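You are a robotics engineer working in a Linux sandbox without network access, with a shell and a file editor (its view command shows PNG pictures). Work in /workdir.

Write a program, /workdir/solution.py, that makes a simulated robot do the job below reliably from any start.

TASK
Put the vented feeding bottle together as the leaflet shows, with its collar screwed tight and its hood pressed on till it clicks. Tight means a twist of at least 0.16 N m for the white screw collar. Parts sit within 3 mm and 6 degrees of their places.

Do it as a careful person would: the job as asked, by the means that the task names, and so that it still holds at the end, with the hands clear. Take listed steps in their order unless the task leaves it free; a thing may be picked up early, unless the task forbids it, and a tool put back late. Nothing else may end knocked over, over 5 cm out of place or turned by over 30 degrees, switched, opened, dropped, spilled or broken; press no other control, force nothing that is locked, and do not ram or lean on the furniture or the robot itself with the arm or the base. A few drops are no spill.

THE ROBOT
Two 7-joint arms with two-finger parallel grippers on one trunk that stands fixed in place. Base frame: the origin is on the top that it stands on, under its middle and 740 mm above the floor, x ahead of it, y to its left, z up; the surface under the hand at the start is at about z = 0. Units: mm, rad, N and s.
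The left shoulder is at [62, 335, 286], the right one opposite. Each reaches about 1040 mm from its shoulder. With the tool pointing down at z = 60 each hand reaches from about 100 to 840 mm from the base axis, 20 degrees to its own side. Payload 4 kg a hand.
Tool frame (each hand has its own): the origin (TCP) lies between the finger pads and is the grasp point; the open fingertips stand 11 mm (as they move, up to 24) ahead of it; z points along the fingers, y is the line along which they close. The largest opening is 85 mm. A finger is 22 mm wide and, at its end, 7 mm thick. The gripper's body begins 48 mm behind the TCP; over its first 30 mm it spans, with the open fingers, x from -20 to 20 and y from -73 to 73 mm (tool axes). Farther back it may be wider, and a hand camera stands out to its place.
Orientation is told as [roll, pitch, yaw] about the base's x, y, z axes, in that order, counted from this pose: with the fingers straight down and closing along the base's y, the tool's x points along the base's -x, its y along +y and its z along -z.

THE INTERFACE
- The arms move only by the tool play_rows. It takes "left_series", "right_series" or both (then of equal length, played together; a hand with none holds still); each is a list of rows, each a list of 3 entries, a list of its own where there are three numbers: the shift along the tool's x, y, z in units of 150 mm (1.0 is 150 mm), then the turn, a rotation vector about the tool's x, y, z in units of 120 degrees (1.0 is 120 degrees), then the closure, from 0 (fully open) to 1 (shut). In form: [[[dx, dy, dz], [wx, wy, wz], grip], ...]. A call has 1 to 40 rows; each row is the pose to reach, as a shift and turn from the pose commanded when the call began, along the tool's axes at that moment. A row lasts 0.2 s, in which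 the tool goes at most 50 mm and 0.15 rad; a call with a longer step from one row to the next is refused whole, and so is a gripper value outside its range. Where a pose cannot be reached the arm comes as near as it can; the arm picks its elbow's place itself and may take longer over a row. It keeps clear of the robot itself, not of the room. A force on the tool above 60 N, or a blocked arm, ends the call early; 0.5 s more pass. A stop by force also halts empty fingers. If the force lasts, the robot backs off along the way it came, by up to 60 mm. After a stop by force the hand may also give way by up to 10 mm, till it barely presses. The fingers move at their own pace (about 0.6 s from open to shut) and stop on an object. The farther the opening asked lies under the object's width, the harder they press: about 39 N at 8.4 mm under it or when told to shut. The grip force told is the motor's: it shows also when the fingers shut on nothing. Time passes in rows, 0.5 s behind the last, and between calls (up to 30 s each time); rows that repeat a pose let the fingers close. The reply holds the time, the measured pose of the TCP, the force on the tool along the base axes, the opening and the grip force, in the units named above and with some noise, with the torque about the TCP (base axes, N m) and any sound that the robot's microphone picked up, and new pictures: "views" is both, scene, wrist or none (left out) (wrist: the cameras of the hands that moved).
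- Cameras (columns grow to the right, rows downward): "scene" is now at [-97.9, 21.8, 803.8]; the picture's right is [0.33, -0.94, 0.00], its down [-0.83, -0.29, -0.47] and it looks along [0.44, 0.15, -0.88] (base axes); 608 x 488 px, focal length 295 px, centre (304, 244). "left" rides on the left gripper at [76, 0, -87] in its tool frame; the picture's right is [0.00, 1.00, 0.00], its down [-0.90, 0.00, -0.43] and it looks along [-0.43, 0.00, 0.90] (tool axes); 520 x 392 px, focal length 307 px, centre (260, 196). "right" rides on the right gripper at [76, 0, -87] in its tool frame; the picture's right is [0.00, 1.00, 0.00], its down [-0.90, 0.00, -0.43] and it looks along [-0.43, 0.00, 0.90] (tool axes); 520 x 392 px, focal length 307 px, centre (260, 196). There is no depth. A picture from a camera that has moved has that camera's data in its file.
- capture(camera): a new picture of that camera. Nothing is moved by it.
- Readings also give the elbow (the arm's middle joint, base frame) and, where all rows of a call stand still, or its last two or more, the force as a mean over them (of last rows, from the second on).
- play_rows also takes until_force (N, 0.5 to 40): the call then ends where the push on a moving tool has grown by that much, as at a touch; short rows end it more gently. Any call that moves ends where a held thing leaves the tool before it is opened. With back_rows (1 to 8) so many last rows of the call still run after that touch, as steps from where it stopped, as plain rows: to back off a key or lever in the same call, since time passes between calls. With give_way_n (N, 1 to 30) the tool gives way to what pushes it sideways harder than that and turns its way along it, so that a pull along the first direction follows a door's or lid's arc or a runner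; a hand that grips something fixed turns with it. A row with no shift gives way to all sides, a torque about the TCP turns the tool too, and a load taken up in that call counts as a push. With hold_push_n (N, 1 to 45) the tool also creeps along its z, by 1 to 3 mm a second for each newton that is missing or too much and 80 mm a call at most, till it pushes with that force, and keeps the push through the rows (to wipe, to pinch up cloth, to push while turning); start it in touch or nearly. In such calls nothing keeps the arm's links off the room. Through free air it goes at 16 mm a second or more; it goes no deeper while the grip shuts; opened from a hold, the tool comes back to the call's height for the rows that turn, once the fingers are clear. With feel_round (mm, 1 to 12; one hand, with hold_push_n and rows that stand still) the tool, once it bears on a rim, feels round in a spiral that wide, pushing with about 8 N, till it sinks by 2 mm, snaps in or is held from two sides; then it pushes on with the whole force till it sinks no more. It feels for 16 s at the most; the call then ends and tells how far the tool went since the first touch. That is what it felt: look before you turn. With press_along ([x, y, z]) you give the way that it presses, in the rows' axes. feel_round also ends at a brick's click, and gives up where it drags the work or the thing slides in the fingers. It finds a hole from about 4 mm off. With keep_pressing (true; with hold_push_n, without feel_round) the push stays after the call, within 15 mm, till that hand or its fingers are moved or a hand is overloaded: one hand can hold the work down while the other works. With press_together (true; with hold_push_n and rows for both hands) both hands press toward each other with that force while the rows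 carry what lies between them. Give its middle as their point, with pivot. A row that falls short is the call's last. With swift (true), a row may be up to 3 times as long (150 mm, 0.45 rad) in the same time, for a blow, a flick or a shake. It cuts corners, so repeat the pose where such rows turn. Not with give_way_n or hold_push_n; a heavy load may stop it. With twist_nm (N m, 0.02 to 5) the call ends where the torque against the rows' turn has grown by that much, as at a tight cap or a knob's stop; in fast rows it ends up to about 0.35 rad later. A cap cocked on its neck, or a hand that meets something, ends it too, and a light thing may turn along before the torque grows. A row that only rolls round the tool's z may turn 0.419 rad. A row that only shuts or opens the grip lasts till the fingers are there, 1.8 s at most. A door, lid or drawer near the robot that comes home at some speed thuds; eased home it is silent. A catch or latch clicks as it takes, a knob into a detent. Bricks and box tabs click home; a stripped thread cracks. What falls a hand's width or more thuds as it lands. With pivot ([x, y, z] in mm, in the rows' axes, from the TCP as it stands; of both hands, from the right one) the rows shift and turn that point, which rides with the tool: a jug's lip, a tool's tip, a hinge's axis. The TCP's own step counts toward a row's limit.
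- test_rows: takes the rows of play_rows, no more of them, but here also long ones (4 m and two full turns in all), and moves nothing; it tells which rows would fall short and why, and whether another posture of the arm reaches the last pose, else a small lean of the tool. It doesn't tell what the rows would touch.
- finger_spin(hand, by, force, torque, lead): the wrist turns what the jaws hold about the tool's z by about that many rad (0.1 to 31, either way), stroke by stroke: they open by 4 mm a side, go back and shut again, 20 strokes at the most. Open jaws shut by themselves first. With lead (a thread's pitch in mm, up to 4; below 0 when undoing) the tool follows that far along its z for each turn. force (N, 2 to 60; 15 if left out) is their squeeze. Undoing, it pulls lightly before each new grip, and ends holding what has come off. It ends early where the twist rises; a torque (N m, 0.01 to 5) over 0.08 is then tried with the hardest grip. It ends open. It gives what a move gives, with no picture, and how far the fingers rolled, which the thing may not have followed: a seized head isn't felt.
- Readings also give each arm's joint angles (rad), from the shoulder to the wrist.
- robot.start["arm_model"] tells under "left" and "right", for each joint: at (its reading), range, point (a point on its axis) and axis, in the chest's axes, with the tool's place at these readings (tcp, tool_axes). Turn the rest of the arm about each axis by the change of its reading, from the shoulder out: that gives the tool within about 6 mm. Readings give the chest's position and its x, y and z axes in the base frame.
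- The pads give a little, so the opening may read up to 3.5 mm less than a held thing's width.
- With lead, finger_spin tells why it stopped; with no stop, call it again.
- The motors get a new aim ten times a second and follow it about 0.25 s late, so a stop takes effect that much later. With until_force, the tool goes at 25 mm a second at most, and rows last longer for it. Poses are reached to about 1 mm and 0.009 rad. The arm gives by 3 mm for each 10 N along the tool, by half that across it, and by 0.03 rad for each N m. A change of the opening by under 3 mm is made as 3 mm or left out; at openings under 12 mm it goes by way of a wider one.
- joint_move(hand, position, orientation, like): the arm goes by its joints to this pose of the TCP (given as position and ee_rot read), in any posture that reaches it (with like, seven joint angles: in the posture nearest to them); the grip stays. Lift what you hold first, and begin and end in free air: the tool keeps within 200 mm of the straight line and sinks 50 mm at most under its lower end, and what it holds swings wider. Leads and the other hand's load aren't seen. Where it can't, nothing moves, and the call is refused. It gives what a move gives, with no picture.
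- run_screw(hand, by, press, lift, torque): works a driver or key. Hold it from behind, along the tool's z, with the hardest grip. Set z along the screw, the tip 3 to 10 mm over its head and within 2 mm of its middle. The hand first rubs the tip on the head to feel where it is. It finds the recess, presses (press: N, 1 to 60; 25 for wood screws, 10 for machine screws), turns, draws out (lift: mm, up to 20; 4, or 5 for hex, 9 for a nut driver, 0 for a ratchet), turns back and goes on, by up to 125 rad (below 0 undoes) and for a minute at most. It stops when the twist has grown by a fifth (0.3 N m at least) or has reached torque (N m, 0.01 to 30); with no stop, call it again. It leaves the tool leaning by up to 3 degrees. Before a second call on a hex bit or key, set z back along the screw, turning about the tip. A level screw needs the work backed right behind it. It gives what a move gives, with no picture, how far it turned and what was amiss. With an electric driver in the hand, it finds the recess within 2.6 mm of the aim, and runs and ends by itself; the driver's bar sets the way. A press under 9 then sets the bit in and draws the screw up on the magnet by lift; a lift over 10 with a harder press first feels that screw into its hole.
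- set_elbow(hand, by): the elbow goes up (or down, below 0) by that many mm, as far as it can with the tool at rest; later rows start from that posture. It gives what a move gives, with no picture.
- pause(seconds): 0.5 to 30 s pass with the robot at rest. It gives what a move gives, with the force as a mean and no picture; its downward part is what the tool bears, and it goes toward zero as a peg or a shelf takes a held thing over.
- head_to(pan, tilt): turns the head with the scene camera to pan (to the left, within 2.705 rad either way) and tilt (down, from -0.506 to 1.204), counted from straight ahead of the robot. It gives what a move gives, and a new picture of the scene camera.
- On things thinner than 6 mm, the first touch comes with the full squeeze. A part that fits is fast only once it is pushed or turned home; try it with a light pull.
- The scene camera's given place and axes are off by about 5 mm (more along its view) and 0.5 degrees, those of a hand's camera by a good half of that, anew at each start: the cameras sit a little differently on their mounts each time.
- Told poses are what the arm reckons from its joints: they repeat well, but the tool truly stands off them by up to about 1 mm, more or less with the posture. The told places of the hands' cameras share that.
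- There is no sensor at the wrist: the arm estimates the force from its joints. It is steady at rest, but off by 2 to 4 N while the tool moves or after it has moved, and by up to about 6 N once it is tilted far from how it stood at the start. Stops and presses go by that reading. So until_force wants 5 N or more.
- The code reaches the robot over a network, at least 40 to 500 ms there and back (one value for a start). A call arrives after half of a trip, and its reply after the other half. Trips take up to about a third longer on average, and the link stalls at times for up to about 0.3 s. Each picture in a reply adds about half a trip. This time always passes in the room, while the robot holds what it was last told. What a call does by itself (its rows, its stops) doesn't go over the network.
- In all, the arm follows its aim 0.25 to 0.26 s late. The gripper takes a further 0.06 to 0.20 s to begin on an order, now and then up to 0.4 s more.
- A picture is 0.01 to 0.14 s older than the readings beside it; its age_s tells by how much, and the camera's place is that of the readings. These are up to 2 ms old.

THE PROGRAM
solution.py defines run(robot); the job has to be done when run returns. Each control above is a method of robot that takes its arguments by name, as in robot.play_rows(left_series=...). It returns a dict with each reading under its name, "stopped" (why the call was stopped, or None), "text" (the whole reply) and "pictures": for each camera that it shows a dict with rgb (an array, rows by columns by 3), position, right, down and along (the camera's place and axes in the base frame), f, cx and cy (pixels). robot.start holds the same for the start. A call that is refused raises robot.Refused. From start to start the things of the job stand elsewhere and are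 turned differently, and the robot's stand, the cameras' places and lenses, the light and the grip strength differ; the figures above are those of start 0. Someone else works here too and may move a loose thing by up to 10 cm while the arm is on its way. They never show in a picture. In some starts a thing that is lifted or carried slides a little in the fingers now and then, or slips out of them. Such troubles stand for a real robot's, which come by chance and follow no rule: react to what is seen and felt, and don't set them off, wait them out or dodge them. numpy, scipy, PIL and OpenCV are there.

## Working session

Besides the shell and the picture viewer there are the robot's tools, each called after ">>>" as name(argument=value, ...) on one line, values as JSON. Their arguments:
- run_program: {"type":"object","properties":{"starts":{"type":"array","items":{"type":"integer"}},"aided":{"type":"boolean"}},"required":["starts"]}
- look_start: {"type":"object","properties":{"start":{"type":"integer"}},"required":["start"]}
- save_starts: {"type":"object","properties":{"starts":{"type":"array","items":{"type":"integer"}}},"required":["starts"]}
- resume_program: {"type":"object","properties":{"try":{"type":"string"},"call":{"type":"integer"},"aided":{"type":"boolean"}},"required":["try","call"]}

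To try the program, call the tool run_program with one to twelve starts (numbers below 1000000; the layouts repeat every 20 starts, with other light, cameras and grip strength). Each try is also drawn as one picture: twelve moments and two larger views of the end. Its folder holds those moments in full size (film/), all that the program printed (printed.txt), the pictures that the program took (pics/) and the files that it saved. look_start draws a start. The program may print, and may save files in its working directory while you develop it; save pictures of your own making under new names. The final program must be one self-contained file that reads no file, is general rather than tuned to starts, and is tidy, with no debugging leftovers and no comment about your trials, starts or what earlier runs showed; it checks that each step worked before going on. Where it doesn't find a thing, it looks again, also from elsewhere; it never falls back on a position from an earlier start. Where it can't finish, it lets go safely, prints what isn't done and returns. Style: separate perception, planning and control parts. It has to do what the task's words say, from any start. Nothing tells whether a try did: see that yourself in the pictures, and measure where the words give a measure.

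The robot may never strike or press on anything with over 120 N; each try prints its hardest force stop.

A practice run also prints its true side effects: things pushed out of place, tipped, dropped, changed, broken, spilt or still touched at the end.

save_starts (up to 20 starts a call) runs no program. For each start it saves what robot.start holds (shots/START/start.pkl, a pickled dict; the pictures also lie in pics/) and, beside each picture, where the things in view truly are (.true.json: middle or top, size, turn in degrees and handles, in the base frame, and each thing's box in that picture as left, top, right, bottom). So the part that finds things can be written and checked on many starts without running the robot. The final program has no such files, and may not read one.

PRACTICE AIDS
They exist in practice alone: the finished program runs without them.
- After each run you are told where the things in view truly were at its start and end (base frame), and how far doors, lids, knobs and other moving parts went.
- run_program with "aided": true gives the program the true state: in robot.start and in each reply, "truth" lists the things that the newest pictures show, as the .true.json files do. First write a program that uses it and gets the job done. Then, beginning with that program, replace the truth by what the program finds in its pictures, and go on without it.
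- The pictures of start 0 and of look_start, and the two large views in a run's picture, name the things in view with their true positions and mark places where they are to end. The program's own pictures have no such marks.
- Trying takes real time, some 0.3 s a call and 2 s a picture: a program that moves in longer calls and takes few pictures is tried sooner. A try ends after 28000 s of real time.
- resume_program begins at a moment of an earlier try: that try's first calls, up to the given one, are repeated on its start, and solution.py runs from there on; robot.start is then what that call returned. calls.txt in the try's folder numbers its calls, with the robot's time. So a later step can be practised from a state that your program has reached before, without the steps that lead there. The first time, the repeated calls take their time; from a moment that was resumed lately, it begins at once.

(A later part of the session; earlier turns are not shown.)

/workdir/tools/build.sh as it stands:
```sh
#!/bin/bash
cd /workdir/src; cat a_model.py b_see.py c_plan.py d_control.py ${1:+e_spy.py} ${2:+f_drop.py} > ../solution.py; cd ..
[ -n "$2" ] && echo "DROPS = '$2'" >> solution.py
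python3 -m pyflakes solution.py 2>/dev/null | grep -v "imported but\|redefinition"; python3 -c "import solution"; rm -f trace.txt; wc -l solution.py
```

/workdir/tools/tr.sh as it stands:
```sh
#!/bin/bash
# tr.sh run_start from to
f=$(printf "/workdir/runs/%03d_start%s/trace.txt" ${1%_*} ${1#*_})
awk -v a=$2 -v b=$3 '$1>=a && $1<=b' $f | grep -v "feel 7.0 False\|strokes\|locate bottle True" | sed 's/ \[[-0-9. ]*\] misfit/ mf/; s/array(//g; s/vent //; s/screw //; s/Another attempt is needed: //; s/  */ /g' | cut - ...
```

```bash
cd /workdir; n=0; for d in runs/0{1,2,3,4,5,6}*; do f=$d/printed.txt; [ -f $f ] || continue; if ! grep -q DROP $f && grep -q "put together\|Stopped" $f; then n=$((n+1)); grep -H "slipped out" $f | cut -c1-120; fi; done; echo "whole runs without practice drops: $n"; tools/tr.sh 62_0 99 146 190 | cut -c1-190
```

```text
runs/021_start4/printed.txt:92 Another attempt is needed: the teat slipped out of the fingers.
runs/027_start25/printed.txt:67 Another attempt is needed: the vent plug slipped out of the fingers.
runs/033_start44/printed.txt:Another attempt is needed: the teat slipped out of the fingers.
runs/037_start50/printed.txt:137 Another attempt is needed: the teat slipped out of the fingers.
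runs/037_start50/printed.txt:155 Another attempt is needed: the teat slipped out of the fingers.
runs/037_start65/printed.txt:66 Another attempt is needed: the vent plug slipped out of the fingers.
runs/037_start65/printed.txt:107 Another attempt is needed: the vent plug slipped out of the fingers.
whole runs without practice drops: 94
 99 play_rows heard: thud
 99 !! the teat slipped out of the fingers.
102 rivals teat [186. 133.]/121 0.39 207 [187. 133.]/115 0.37 214 [191. 138.]/144 0.34 174 [186. 132.]/126 0.33 169 [187. 134.]/130 0.26 295
102 locate teat False 0.87/0.8 
102 rivals bottle
102 locate bottle False err [ 62.6 8.1 142.5] tilt 0.0/118
105 rivals teat [188. 134.]/114 0.45 461 [188. 134.]/114 0.44 456 [187. 133.]/121 0.43 428 [186. 132.]/126 0.43 365 [187. 133.]/125 0.42 375
105 locate teat True 0.72/1.6 err [0.7 1.6 3.6] tilt 114.4/118
106 righting teat ('right', [177.1, 131.7, 35.1]), [ 0.1, -0.2, -1. ]), [ 660.5, -326.9, 39. ]), [ 0.1, 0.5, -0.9]))
106 !! the robot refused joint_move (it found no way there; nothing moved).
107 rivals teat [189. 134.]/114 0.29 267 [186. 135.]/127 0.28 157 [186. 133.]/124 0.27 233 [187. 132.]/125 0.27 222 [193. 131.]/155 0.26 161
107 locate teat False 0.65/0.8 
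107 rivals bottle
107 locate bottle False err [ 63.4 11.4 142.5] tilt 0.0/118
109 rivals teat [187. 134.]/114 0.45 600 [187. 135.]/115 0.44 580 [188. 134.]/116 0.44 572 [186. 135.]/130 0.40 310 [186. 136.]/131 0.39 298
109 locate teat True 0.70/1.8 err [0.1 2.1 1.5] tilt 113.9/118
110 righting teat ('right', [176.3, 132.3, 32.9]), [ 0.1, -0.2, -1. ]), [ 660.5, -326.9, 39.1]), [ 0.1, 0.5, -0.9]))
110 !! the robot refused joint_move (it found no way there; nothing moved).
126 rivals teat [188. 134.]/115 0.56 1300 [188. 135.]/114 0.55 1361 [188. 134.]/117 0.54 1197 [188. 135.]/113 0.54 1406 [188. 135.]/112 0.52 1402
126 locate teat True 0.69/4.4 err [1. 1.9 2. ] tilt 114.5/118
142 righting teat ('right', [177.1, 132.1, 33.5]), [ 0.1, -0.2, -1. ]), [ 662.3, -328. , 39. ]), [ 0.4, 0.3, -0.9]))
142 !! the robot refused joint_move (it found no way there; nothing moved).
143 rivals teat [187. 135.]/106 0.38 332 [188. 134.]/113 0.38 315 [188. 134.]/102 0.37 331 [187. 136.]/127 0.33 189 [187. 136.]/126 0.33 190
143 locate teat False 0.76/1.0 
143 locate bottle False 0.22/0.6 err [ 63.8 11.7 142.5] tilt 0.0/118
145 rivals teat [187. 135.]/113 0.50 657 [188. 134.]/114 0.49 646 [187. 134.]/112 0.49 659 [186. 136.]/129 0.41 354 [187. 135.]/130 0.41 342
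145 locate teat True 0.76/1.9 err [0.2 2. 1.5] tilt 113.3/118
146 righting teat None
146 !! no hand can take the teat.
```

```bash
cd /workdir && tools/build.sh && cp solution.py tmp/solution_final_candidate.py && diff tmp/solution_run033.py solution.py; grep -n "truth\|open(\|pickle\|DROP\|_say" solution.py; python3 -m pyflakes solution.py; awk 'length > 140' solution.py | wc -l
```

```text
1912 solution.py
21a22
> PLAY = 16.0                 # the fingers open this much wider than a part
128a130,135
>     play: float = PLAY
> 
>     @property
>     def opening(self):
>         """Of the fingers, on their way to it and from it."""
>         return self.width + self.play
134c141
< TEAT = Part("teat", 41.0, 23.0, seat=135.5, tips=5.0, width=37.0, squeeze=30.0, leeway=5.5, ride=7.0, rests=(118,))
---
> TEAT = Part("teat", 41.0, 23.0, seat=135.5, tips=5.0, width=37.0, squeeze=30.0, leeway=5.5, ride=10.0, rests=(118,))
137a145
> NIPPLE = Part("nipple of the teat", 41.0, 23.0, tips=29.5, width=12.0, squeeze=4.0, play=36.0)
149a158
>     handle: Part            # what of it the fingers hold
227a237
> PINCHED = 0.715             # the share of its width that the teat keeps while its nipple is held
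824c834
<     def fit_held(self, part, view, pose, tilting=False):
---
>     def fit_held(self, part, handle, view, pose, tilting=False):
830c840
<         squash = min(view.opening / part.width, 1.0) if part is TEAT else 1.0
---
>         squash = {NIPPLE: PINCHED, TEAT: min(view.opening / TEAT.width, 1.0)}.get(handle, 1.0)
834c844
<     def take_up(self, part, view):
---
>     def take_up(self, part, handle, view):
838c848
<         seen = self.fit_held(part, view, pose.shifted([0, -pose.at(part.tips)[1], 0]))
---
>         seen = self.fit_held(part, handle, view, pose.shifted([0, -pose.at(handle.tips)[1], 0]))
842c852
<         return Load(part, origin, pose.shifted(off * [0, 1, 0]), np.clip(off * [1, 0, 1], -2.5, 2.5))
---
>         return Load(part, handle, origin, pose.shifted(off * [0, 1, 0]), np.clip(off * [1, 0, 1], -2.5, 2.5))
847c857
<         seen = self.fit_held(part, view, expected, tilting=True)
---
>         seen = self.fit_held(part, load.handle, view, expected, tilting=True)
850c860
<             seen = self.fit_held(part, view, expected)
---
>             seen = self.fit_held(part, load.handle, view, expected)
882d891
< PLAY = 16.0                 # the fingers open this much wider than a part
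1097c1106
<         arm, opening = self.arms[side], part.width + PLAY
---
>         arm, opening = self.arms[side], part.opening
1122c1131
<         return self.rooms(grasp.side, path, grasp.handle.width + PLAY, obstacles)
---
>         return self.rooms(grasp.side, path, grasp.handle.opening, obstacles)
1132c1141,1142
<         for grasp in self.grasps(part, part, [0, 12, -12, 24, -24] + [36, -36, -48] * pose.lies, shunned):
---
>         handle = NIPPLE if part is TEAT and not world.on_bottle(part) else part
>         for grasp in self.grasps(part, handle, [0, 12, -12, 24, -24] + [36, -36, -48] * pose.lies, shunned):
1142c1152
<                     best = Grasp(side, frame, part, merit)
---
>                     best = replace(grasp, merit=merit)
1173c1183
<                 rooms = self.rooms(grasp.side, frames, grasp.handle.width + PLAY, obstacles)
---
>                 rooms = self.rooms(grasp.side, frames, grasp.handle.opening, obstacles)
1367c1377
<         if part is TEAT:
---
>         if part in (TEAT, NIPPLE):
1414c1424,1426
<         return self.feel(self.frame.shifted(-UP * (8 + force / 2)), force)
---
>         goal = self.frame.shifted(-UP * (8 + force / 2))
>         if not self.feel(goal, force):      # the aim goes back to where the hand has stayed
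>             self.play([(goal.R.T @ (self.frame.p - goal.p), np.zeros(3))] * 2)
1570c1582
<         hand.asked = grasp.handle.width + PLAY
---
>         hand.asked = grasp.handle.opening
1596c1608
<         hand.load = Load(part, origin, origin.within(hand.frame), np.zeros(3))
---
>         hand.load = Load(part, grasp.handle, origin, origin.within(hand.frame), np.zeros(3))
1628c1640
<         taker.asked = part.width + PLAY
---
>         taker.asked = part.opening
1637c1649
<         giver.load, taker.load, self.working = None, Load(part, self.world.homes[part], held, np.zeros(3)), taker
---
>         giver.load, taker.load, self.working = None, Load(part, part, self.world.homes[part], held, np.zeros(3)), taker
1655c1667
<         hand.load = self.eyes.take_up(part, hand.look())
---
>         hand.load = self.eyes.take_up(part, grasp.handle, hand.look())
1664c1676
<         if not self.eyes.follow(hand.load, view) and not hand.holds(hand.load.part):
---
>         if not self.eyes.follow(hand.load, view) and not hand.holds(hand.load.handle):
1709c1721
<         return hand.frame.p[2] < goal.p[2] + part.ride + part.leeway and (touched or part is TEAT)
---
>         return hand.frame.p[2] < goal.p[2] + part.ride + part.leeway and (touched or hand.load.handle is TEAT)
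1717a1730,1738
>     def ease_teat_down(self, hand):
>         """Free of the pinch the teat slips over the plug's boss; the loose fingers push it down by its flange."""
>         seated = grasp_frame(TEAT, self.world.seat_of(TEAT), hand.frame.R)
>         hand.move(hand.frame.shifted(UP * 2.5))
>         hand.grip(TEAT.width + 2)
>         hand.feel(seated.shifted(-8 * UP))
>         if hand.frame.p[2] > seated.p[2]:
>             hand.feel(seated.shifted(-12 * UP), 20.0)
> 
1719,1726c1740,1743
<         part, seated = hand.load.part, self.seating(hand, hand.frame.R)
<         hand.load = None
<         if part is TEAT:        # free of the pinch it slips over the boss, pushed by its flange
<             hand.grip(part.width + 1)
<             hand.feel(seated.shifted(-8 * UP))
<             if hand.frame.p[2] > seated.p[2] + 1.0:
<                 hand.press(25.0)
<         hand.grip(part.width + PLAY)
---
>         part, hand.load = hand.load.part, None
>         if part is TEAT:
>             self.ease_teat_down(hand)
>         hand.grip(part.opening)
0
python3.13: No module named pyflakes
```

>>> run_program(starts=[60,61,62,63,64,66,67,68,69,70,71,72])

```text
start 60: the program ran to its end; ended at 456 s after 212 calls; force stops 0; side effects: none; picture: runs/063_start60/film.png
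truly, at the start (base frame, mm): wide-neck feeding bottle middle [239.0, 134.0, 63.0], turned -76.0 degrees; blue vent tube middle [266.0, 330.0, 65.0], turned -88.0 degrees; green vent plug middle [254.0, 260.0, 13.0], turned -88.0 degrees; yellow latex teat middle [282.0, -1.0, 25.0], turned -122.0 degrees; white screw collar middle [274.0, -76.0, 21.0], turned -122.0 degrees; blue teat hood middle [210.0, -116.0, 25.0], turned -122.0 degrees; feeding bottle leaflet middle [561.0, 110.0, 133.0], turned -73.0 degrees; teat parts tray middle [259.0, -66.0, 7.0], turned -122.0 degrees; vent parts tray middle [257.0, 295.0, 32.0], turned -88.0 degrees
truly, at the end (base frame, mm): wide-neck feeding bottle middle [240.0, 133.0, 63.0], turned -77.0 degrees; yellow latex teat middle [241.0, 134.0, 156.0], turned -123.0 degrees; white screw collar middle [240.0, 133.0, 131.0], turned -123.0 degrees; blue teat hood middle [240.0, 133.0, 163.0], turned -122.0 degrees; vent parts tray middle [257.0, 295.0, 32.0], turned -88.0 degrees; teat parts tray middle [259.0, -66.0, 7.0], turned -122.0 degrees; feeding bottle leaflet middle [561.0, 110.0, 133.0], turned -73.0 degrees
The bottle is put together: the collar is tight and the hood has clicked.

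start 61: the program ran to its end; ended at 503 s after 207 calls; force stops 0; side effects: none; picture: runs/063_start61/film.png
truly, at the start (base frame, mm): wide-neck feeding bottle middle [360.0, -84.0, 63.0], turned 148.0 degrees; blue vent tube middle [525.0, -191.0, 65.0], turned 135.0 degrees; green vent plug middle [485.0, -131.0, 13.0], turned 135.0 degrees; yellow latex teat middle [303.0, 11.0, 25.0], turned 138.0 degrees; white screw collar middle [231.0, 32.0, 21.0], turned 138.0 degrees; blue teat hood middle [203.0, 102.0, 25.0], turned 138.0 degrees; feeding bottle leaflet middle [205.0, -190.0, 133.0], turned 135.0 degrees; vent parts tray middle [507.0, -159.0, 32.0], turned 135.0 degrees; teat parts tray middle [243.0, 45.0, 7.0], turned 138.0 degrees
truly, at the end (base frame, mm): wide-neck feeding bottle middle [359.0, -85.0, 63.0], turned 149.0 degrees; blue vent tube middle [359.0, -85.0, 73.0], turned 138.0 degrees; yellow latex teat middle [359.0, -85.0, 156.0], turned 138.0 degrees; white screw collar middle [359.0, -85.0, 131.0], turned 139.0 degrees; blue teat hood middle [359.0, -85.0, 163.0], turned 138.0 degrees; feeding bottle leaflet middle [205.0, -190.0, 133.0], turned 135.0 degrees; vent parts tray middle [507.0, -159.0, 32.0], turned 136.0 degrees; teat parts tray middle [243.0, 45.0, 7.0], turned 138.0 degrees
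The bottle is put together: the collar is tight and the hood has clicked.

start 62: the program ran to its end; ended at 490 s after 209 calls; force stops 0; side effects: none; picture: runs/063_start62/film.png
truly, at the start (base frame, mm): wide-neck feeding bottle middle [216.0, -18.0, 63.0], turned -55.0 degrees; blue vent tube middle [222.0, 169.0, 65.0], turned -81.0 degrees; green vent plug middle [218.0, 98.0, 13.0], turned -81.0 degrees; yellow latex teat middle [194.0, -155.0, 25.0], turned -77.0 degrees; white screw collar middle [241.0, -214.0, 21.0], turned -77.0 degrees; blue teat hood middle [225.0, -288.0, 25.0], turned -77.0 degrees; feeding bottle leaflet middle [480.0, 20.0, 133.0], turned -104.0 degrees; vent parts tray middle [217.0, 133.0, 32.0], turned -81.0 degrees; teat parts tray middle [224.0, -218.0, 7.0], turned -77.0 degrees
truly, at the end (base frame, mm): wide-neck feeding bottle middle [216.0, -18.0, 63.0], turned -54.0 degrees; yellow latex teat middle [217.0, -18.0, 156.0], turned -74.0 degrees; white screw collar middle [216.0, -18.0, 131.0], turned -73.0 degrees; blue teat hood middle [216.0, -18.0, 163.0], turned -84.0 degrees; feeding bottle leaflet middle [480.0, 20.0, 133.0], turned -104.0 degrees; vent parts tray middle [217.0, 133.0, 32.0], turned -81.0 degrees; teat parts tray middle [224.0, -218.0, 7.0], turned -77.0 degrees
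The bottle is put together: the collar is tight and the hood has clicked.

start 63: the program ran to its end; ended at 136 s after 38 calls; force stops 0; side effects: none; picture: runs/063_start63/film.png
truly, at the start (base frame, mm): wide-neck feeding bottle middle [223.0, 4.0, 63.0], turned -103.0 degrees; blue vent tube middle [240.0, 183.0, 65.0], turned -93.0 degrees; green vent plug middle [221.0, 114.0, 13.0], turned -93.0 degrees; yellow latex teat middle [208.0, -106.0, 25.0], turned -104.0 degrees; white screw collar middle [225.0, -180.0, 21.0], turned -104.0 degrees; blue teat hood middle [177.0, -239.0, 25.0], turned -104.0 degrees; feeding bottle leaflet middle [505.0, -1.0, 133.0], turned -87.0 degrees; teat parts tray middle [207.0, -176.0, 7.0], turned -104.0 degrees; vent parts tray middle [228.0, 149.0, 32.0], turned -93.0 degrees
truly, at the end (base frame, mm): wide-neck feeding bottle middle [223.0, 4.0, 63.0], turned -103.0 degrees; blue vent tube middle [240.0, 183.0, 65.0], turned -93.0 degrees; green vent plug middle [221.0, 114.0, 13.0], turned -93.0 degrees; yellow latex teat middle [208.0, -106.0, 25.0], turned -104.0 degrees; white screw collar middle [225.0, -180.0, 21.0], turned -104.0 degrees; blue teat hood middle [177.0, -239.0, 25.0], turned -104.0 degrees; feeding bottle leaflet middle [505.0, -1.0, 133.0], turned -87.0 degrees; vent parts tray middle [228.0, 149.0, 32.0], turned -93.0 degrees; teat parts tray middle [207.0, -176.0, 7.0], turned -104.0 degrees
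Stopped, because not found: bottle. Not done: the vent tube is not fitted; the vent plug is not fitted; the teat is not fitted; the screw collar is not fitted; the hood is not fitted; the collar is not tight; the hood has not clicked.

start 64: the program ran to its end; ended at 519 s after 229 calls; force stops 0; side effects: none; picture: runs/063_start64/film.png
truly, at the start (base frame, mm): wide-neck feeding bottle middle [225.0, 123.0, 63.0], turned -121.0 degrees; blue vent tube middle [246.0, 331.0, 65.0], turned -69.0 degrees; green vent plug middle [258.0, 260.0, 13.0], turned -69.0 degrees; yellow latex teat middle [258.0, 17.0, 25.0], turned -98.0 degrees; white screw collar middle [282.0, -55.0, 21.0], turned -98.0 degrees; blue teat hood middle [240.0, -118.0, 25.0], turned -98.0 degrees; feeding bottle leaflet middle [534.0, 17.0, 133.0], turned -88.0 degrees; teat parts tray middle [264.0, -53.0, 7.0], turned -98.0 degrees; vent parts tray middle [250.0, 295.0, 32.0], turned -69.0 degrees
truly, at the end (base frame, mm): wide-neck feeding bottle middle [226.0, 123.0, 63.0], turned -121.0 degrees; yellow latex teat middle [226.0, 123.0, 156.0], turned -100.0 degrees; white screw collar middle [226.0, 123.0, 131.0], turned -98.0 degrees; blue teat hood middle [226.0, 123.0, 163.0], turned -98.0 degrees; vent parts tray middle [250.0, 295.0, 32.0], turned -69.0 degrees; teat parts tray middle [264.0, -53.0, 7.0], turned -98.0 degrees; feeding bottle leaflet middle [534.0, 17.0, 133.0], turned -88.0 degrees
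Another attempt is needed: the vent plug is not where it was.
The bottle is put together: the collar is tight and the hood has clicked.

start 66: the program ran to its end; ended at 491 s after 220 calls; force stops 0; side effects: none; picture: runs/063_start66/film.png
truly, at the start (base frame, mm): wide-neck feeding bottle middle [234.0, 103.0, 63.0], turned -82.0 degrees; blue vent tube middle [228.0, 280.0, 65.0], turned -87.0 degrees; green vent plug middle [216.0, 210.0, 13.0], turned -87.0 degrees; yellow latex teat middle [240.0, 1.0, 25.0], turned -93.0 degrees; white screw collar middle [269.0, -68.0, 21.0], turned -93.0 degrees; blue teat hood middle [232.0, -134.0, 25.0], turned -93.0 degrees; feeding bottle leaflet middle [508.0, 165.0, 133.0], turned -75.0 degrees; teat parts tray middle [251.0, -67.0, 7.0], turned -93.0 degrees; vent parts tray middle [220.0, 245.0, 32.0], turned -87.0 degrees
truly, at the end (base frame, mm): wide-neck feeding bottle middle [234.0, 101.0, 63.0], turned -81.0 degrees; yellow latex teat middle [235.0, 101.0, 156.0], turned -90.0 degrees; white screw collar middle [234.0, 101.0, 131.0], turned -92.0 degrees; blue teat hood middle [234.0, 101.0, 163.0], turned -93.0 degrees; vent parts tray middle [220.0, 245.0, 32.0], turned -87.0 degrees; feeding bottle leaflet middle [508.0, 165.0, 133.0], turned -75.0 degrees; teat parts tray middle [251.0, -67.0, 7.0], turned -93.0 degrees
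The bottle is put together: the collar is tight and the hood has clicked.

start 67: the program ran to its end; ended at 480 s after 213 calls; force stops 0; side effects: none; picture: runs/063_start67/film.png
truly, at the start (base frame, mm): wide-neck feeding bottle middle [441.0, -47.0, 63.0], turned -15.0 degrees; blue vent tube middle [260.0, -53.0, 65.0], turned -1.0 degrees; green vent plug middle [329.0, -69.0, 13.0], turned -1.0 degrees; yellow latex teat middle [538.0, -118.0, 25.0], turned -3.0 degrees; white screw collar middle [608.0, -89.0, 21.0], turned -3.0 degrees; blue teat hood middle [674.0, -125.0, 25.0], turned -3.0 degrees; feeding bottle leaflet middle [532.0, 171.0, 133.0], turned -14.0 degrees; teat parts tray middle [607.0, -107.0, 7.0], turned -3.0 degrees; vent parts tray middle [295.0, -63.0, 32.0], turned -1.0 degrees
truly, at the end (base frame, mm): wide-neck feeding bottle middle [441.0, -48.0, 63.0], turned -14.0 degrees; yellow latex teat middle [441.0, -48.0, 156.0], turned 1.0 degrees; white screw collar middle [441.0, -48.0, 131.0], turned -2.0 degrees; blue teat hood middle [441.0, -48.0, 163.0], turned 3.0 degrees; feeding bottle leaflet middle [532.0, 171.0, 133.0], turned -14.0 degrees; vent parts tray middle [295.0, -63.0, 32.0], turned -1.0 degrees; teat parts tray middle [607.0, -106.0, 7.0], turned -3.0 degrees
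Another attempt is needed: the hood is not where it was.
The bottle is put together: the collar is tight and the hood has clicked.

start 68: the program ran to its end; ended at 555 s after 219 calls; force stops 0; side effects: none; picture: runs/063_start68/film.png
truly, at the start (base frame, mm): wide-neck feeding bottle middle [227.0, 65.0, 63.0], turned -84.0 degrees; blue vent tube middle [276.0, 252.0, 65.0], turned -98.0 degrees; green vent plug middle [252.0, 184.0, 13.0], turned -98.0 degrees; yellow latex teat middle [232.0, -45.0, 25.0], turned -104.0 degrees; white screw collar middle [247.0, -119.0, 21.0], turned -104.0 degrees; blue teat hood middle [199.0, -176.0, 25.0], turned -104.0 degrees; feeding bottle leaflet middle [504.0, 76.0, 133.0], turned -84.0 degrees; vent parts tray middle [261.0, 218.0, 32.0], turned -98.0 degrees; teat parts tray middle [230.0, -114.0, 7.0], turned -104.0 degrees
truly, at the end (base frame, mm): wide-neck feeding bottle middle [226.0, 66.0, 63.0], turned -84.0 degrees; yellow latex teat middle [227.0, 66.0, 156.0], turned 21.0 degrees; white screw collar middle [226.0, 66.0, 131.0], turned -120.0 degrees; blue teat hood middle [226.0, 66.0, 163.0], turned -105.0 degrees; vent parts tray middle [261.0, 218.0, 32.0], turned -98.0 degrees; feeding bottle leaflet middle [504.0, 76.0, 133.0], turned -84.0 degrees; teat parts tray middle [230.0, -114.0, 7.0], turned -104.0 degrees
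The bottle is put together: the collar is tight and the hood has clicked.

start 69: the program ran to its end; ended at 496 s after 223 calls; force stops 0; side effects: none; picture: runs/063_start69/film.png
truly, at the start (base frame, mm): wide-neck feeding bottle middle [252.0, 127.0, 63.0], turned -84.0 degrees; blue vent tube middle [262.0, 301.0, 65.0], turned -93.0 degrees; green vent plug middle [243.0, 232.0, 13.0], turned -93.0 degrees; yellow latex teat middle [272.0, 5.0, 25.0], turned -96.0 degrees; white screw collar middle [297.0, -66.0, 21.0], turned -96.0 degrees; blue teat hood middle [257.0, -130.0, 25.0], turned -96.0 degrees; feeding bottle leaflet middle [503.0, 193.0, 133.0], turned -99.0 degrees; vent parts tray middle [250.0, 267.0, 32.0], turned -93.0 degrees; teat parts tray middle [279.0, -64.0, 7.0], turned -96.0 degrees
truly, at the end (base frame, mm): wide-neck feeding bottle middle [252.0, 125.0, 63.0], turned -84.0 degrees; yellow latex teat middle [252.0, 125.0, 156.0], turned -155.0 degrees; white screw collar middle [252.0, 125.0, 131.0], turned -95.0 degrees; blue teat hood middle [252.0, 125.0, 163.0], turned -92.0 degrees; feeding bottle leaflet middle [503.0, 193.0, 133.0], turned -99.0 degrees; vent parts tray middle [250.0, 267.0, 32.0], turned -93.0 degrees; teat parts tray middle [280.0, -64.0, 7.0], turned -96.0 degrees
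Another attempt is needed: the hood is not where it was.
The bottle is put together: the collar is tight and the hood has clicked.

start 70: the program ran to its end; ended at 531 s after 223 calls; force stops 0; side effects: none; picture: runs/063_start70/film.png
truly, at the start (base frame, mm): wide-neck feeding bottle middle [244.0, 10.0, 63.0], turned -89.0 degrees; blue vent tube middle [220.0, 213.0, 65.0], turned -55.0 degrees; green vent plug middle [248.0, 146.0, 13.0], turned -55.0 degrees; yellow latex teat middle [256.0, -92.0, 25.0], turned -86.0 degrees; white screw collar middle [293.0, -158.0, 21.0], turned -86.0 degrees; blue teat hood middle [264.0, -228.0, 25.0], turned -86.0 degrees; feeding bottle leaflet middle [490.0, -96.0, 133.0], turned -96.0 degrees; teat parts tray middle [275.0, -159.0, 7.0], turned -86.0 degrees; vent parts tray middle [232.0, 178.0, 32.0], turned -55.0 degrees
truly, at the end (base frame, mm): wide-neck feeding bottle middle [244.0, 7.0, 63.0], turned -89.0 degrees; yellow latex teat middle [244.0, 6.0, 156.0], turned -83.0 degrees; white screw collar middle [244.0, 7.0, 131.0], turned -80.0 degrees; blue teat hood middle [244.0, 7.0, 163.0], turned -86.0 degrees; feeding bottle leaflet middle [490.0, -96.0, 133.0], turned -96.0 degrees; vent parts tray middle [232.0, 178.0, 32.0], turned -55.0 degrees; teat parts tray middle [275.0, -159.0, 7.0], turned -86.0 degrees
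Another attempt is needed: the screw collar is not where it was.
The bottle is put together: the collar is tight and the hood has clicked.

start 71: the program ran to its end; ended at 498 s after 218 calls; force stops 0; side effects: none; picture: runs/063_start71/film.png
truly, at the start (base frame, mm): wide-neck feeding bottle middle [220.0, 60.0, 63.0], turned -90.0 degrees; blue vent tube middle [295.0, 239.0, 65.0], turned -104.0 degrees; green vent plug middle [263.0, 175.0, 13.0], turned -104.0 degrees; yellow latex teat middle [252.0, -42.0, 25.0], turned -80.0 degrees; white screw collar middle [297.0, -103.0, 21.0], turned -80.0 degrees; blue teat hood middle [276.0, -176.0, 25.0], turned -80.0 degrees; feeding bottle leaflet middle [510.0, -4.0, 133.0], turned -95.0 degrees; teat parts tray middle [279.0, -107.0, 7.0], turned -80.0 degrees; vent parts tray middle [277.0, 207.0, 32.0], turned -104.0 degrees
truly, at the end (base frame, mm): wide-neck feeding bottle middle [219.0, 60.0, 63.0], turned -90.0 degrees; yellow latex teat middle [219.0, 61.0, 156.0], turned -77.0 degrees; white screw collar middle [219.0, 60.0, 131.0], turned -80.0 degrees; blue teat hood middle [219.0, 60.0, 163.0], turned -80.0 degrees; vent parts tray middle [277.0, 207.0, 32.0], turned -104.0 degrees; teat parts tray middle [279.0, -106.0, 7.0], turned -80.0 degrees; feeding bottle leaflet middle [510.0, -4.0, 133.0], turned -95.0 degrees
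The bottle is put together: the collar is tight and the hood has clicked.

start 72: the program ran to its end; ended at 542 s after 227 calls; force stops 0; side effects: none; picture: runs/063_start72/film.png
truly, at the start (base frame, mm): wide-neck feeding bottle middle [231.0, 40.0, 63.0], turned -79.0 degrees; blue vent tube middle [283.0, 263.0, 65.0], turned -103.0 degrees; green vent plug middle [253.0, 198.0, 13.0], turned -103.0 degrees; yellow latex teat middle [167.0, -56.0, 25.0], turned -92.0 degrees; white screw collar middle [197.0, -125.0, 21.0], turned -92.0 degrees; blue teat hood middle [162.0, -192.0, 25.0], turned -92.0 degrees; feeding bottle leaflet middle [505.0, -7.0, 133.0], turned -83.0 degrees; vent parts tray middle [265.0, 231.0, 32.0], turned -103.0 degrees; teat parts tray middle [179.0, -124.0, 7.0], turned -92.0 degrees
truly, at the end (base frame, mm): wide-neck feeding bottle middle [231.0, 39.0, 63.0], turned -78.0 degrees; blue vent tube middle [230.0, 39.0, 73.0], turned -105.0 degrees; yellow latex teat middle [230.0, 40.0, 156.0], turned -94.0 degrees; white screw collar middle [231.0, 39.0, 131.0], turned -89.0 degrees; blue teat hood middle [231.0, 39.0, 163.0], turned -93.0 degrees; feeding bottle leaflet middle [505.0, -7.0, 133.0], turned -83.0 degrees; teat parts tray middle [179.0, -124.0, 7.0], turned -92.0 degrees; vent parts tray middle [265.0, 231.0, 32.0], turned -103.0 degrees
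Another attempt is needed: the screw collar is not where it was.
The bottle is put together: the collar is tight and the hood has clicked.
```

```bash
cd /workdir; export OMP_NUM_THREADS=1 OPENBLAS_NUM_THREADS=1; ls runs/063_start63/pics | head -40; cat runs/063_start63/pics/$(ls runs/063_start63/pics | grep json | tail -1); cat tools/ps.py; ls tools tmp | tr '\n' ' '
```

```text
000_left.json
000_left.png
000_right.json
000_right.png
000_scene.json
000_scene.png
006_left.json
006_left.png
008_left.json
008_left.png
011_left.json
011_left.png
020_right.json
020_right.png
022_right.json
022_right.png
025_right.json
025_right.png
028_right.json
028_right.png
030_right.json
030_right.png
033_right.json
033_right.png
036_right.json
036_right.png
044_left.json
044_left.png
047_left.json
047_left.png
049_left.json
049_left.png
052_left.json
052_left.png
{"position": [179.2, 26.3, 494.6], "right": [0.3393, 0.9407, 0.0008], "down": [0.8488, -0.3064, 0.431], "along": [0.4058, -0.1456, -0.9023], "f": 307.3, "cx": 260.0, "cy": 196.0, "age_s": 0.019}import sys,glob,numpy as np; sys.path.insert(0,'/workdir/tools')
from logv import *
from PIL import Image
# ps.py cols scale RUN_START:n,n
it=[]
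for a in sys.argv[3:]:
    r,ns=a.split(':'); k,s=r.split('_'); d='/workdir/runs/%03d_start%s'%(int(k),s)
    for n in ns.split(','):
        f=glob.glob(d+'/film/%s_*.png'%n[1:].zfill(2))[0] if n[0]=='f' else glob.glob(d+'/pics/%03d_*.png'%int(n))[0]
        im=np.asarray(Image.open(f).convert('RGB')).astype(float); im=np.clip(im*min(2.5,225/np.percentile(im,99)),0,255).astype(np.uint8)
        it.append((r+' '+f.split('/')[-1],im))
sheet(it,cols=int(sys.argv[1]),sc=float(sys.argv[2]))
tmp: a.png b.png b1.py b2.py c1.py c2.py c3.py c4.py c5.py c6.py cases0.pkl cases1.pkl e1.py e10.py e11.py e12.py e13.py e14.py e2.py e3.py e4.py e5.py e6.py e7.py e8.py e9.py ed1.py ed2.py ed3.py ed4.py exp_nip.py exp_rel.py exp_teat.py h1.py j1.py k.py m0.png m1.png m12.png m16.png m2.png m4.png m8.png maps.png mounts.pkl o1.py ov.py p1.py p1_after.txt p1_before.txt p2.py p3.py p4.py q.py s1.py s2.py s3.py s4.py s5.py solution_final_candidate.py solution_run033.py sq.py sq2.py v1.py v2.py v3.py v4.py v5.py  tools: build.sh crop.py dev.py layouts.py lib0.py logv.py mk.sh mont.py ns.py nv.py pp.sh ps.py simworld.py stat.py survey.py tr.sh 
```

```bash
cd /workdir && ls runs/063_start63 runs/063_start63/pics | head -80 && cat runs/063_start63/printed.txt && wc -l src/*.py && cat tools/ps.py
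```

```text
runs/063_start63:
calls.txt
film
film.png
pics
printed.txt
solution.py

runs/063_start63/pics:
000_left.json
000_left.png
000_right.json
000_right.png
000_scene.json
000_scene.png
006_left.json
006_left.png
008_left.json
008_left.png
011_left.json
011_left.png
020_right.json
020_right.png
022_right.json
022_right.png
025_right.json
025_right.png
028_right.json
028_right.png
030_right.json
030_right.png
033_right.json
033_right.png
036_right.json
036_right.png
044_left.json
044_left.png
047_left.json
047_left.png
049_left.json
049_left.png
052_left.json
052_left.png
Stopped, because not found: bottle. Not done: the vent tube is not fitted; the vent plug is not fitted; the teat is not fitted; the screw collar is not fitted; the hood is not fitted; the collar is not tight; the hood has not clicked.
   217 src/a_model.py
   663 src/b_see.py
    41 src/b_stub.py
   435 src/c_plan.py
   597 src/d_control.py
    74 src/e_spy.py
    32 src/f_drop.py
  2059 total
import sys,glob,numpy as np; sys.path.insert(0,'/workdir/tools')
from logv import *
from PIL import Image
# ps.py cols scale RUN_START:n,n
it=[]
for a in sys.argv[3:]:
    r,ns=a.split(':'); k,s=r.split('_'); d='/workdir/runs/%03d_start%s'%(int(k),s)
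    for n in ns.split(','):
        f=glob.glob(d+'/film/%s_*.png'%n[1:].zfill(2))[0] if n[0]=='f' else glob.glob(d+'/pics/%03d_*.png'%int(n))[0]
        im=np.asarray(Image.open(f).convert('RGB')).astype(float); im=np.clip(im*min(2.5,225/np.percentile(im,99)),0,255).astype(np.uint8)
        it.append((r+' '+f.split('/')[-1],im))
sheet(it,cols=int(sys.argv[1]),sc=float(sys.argv[2]))
```

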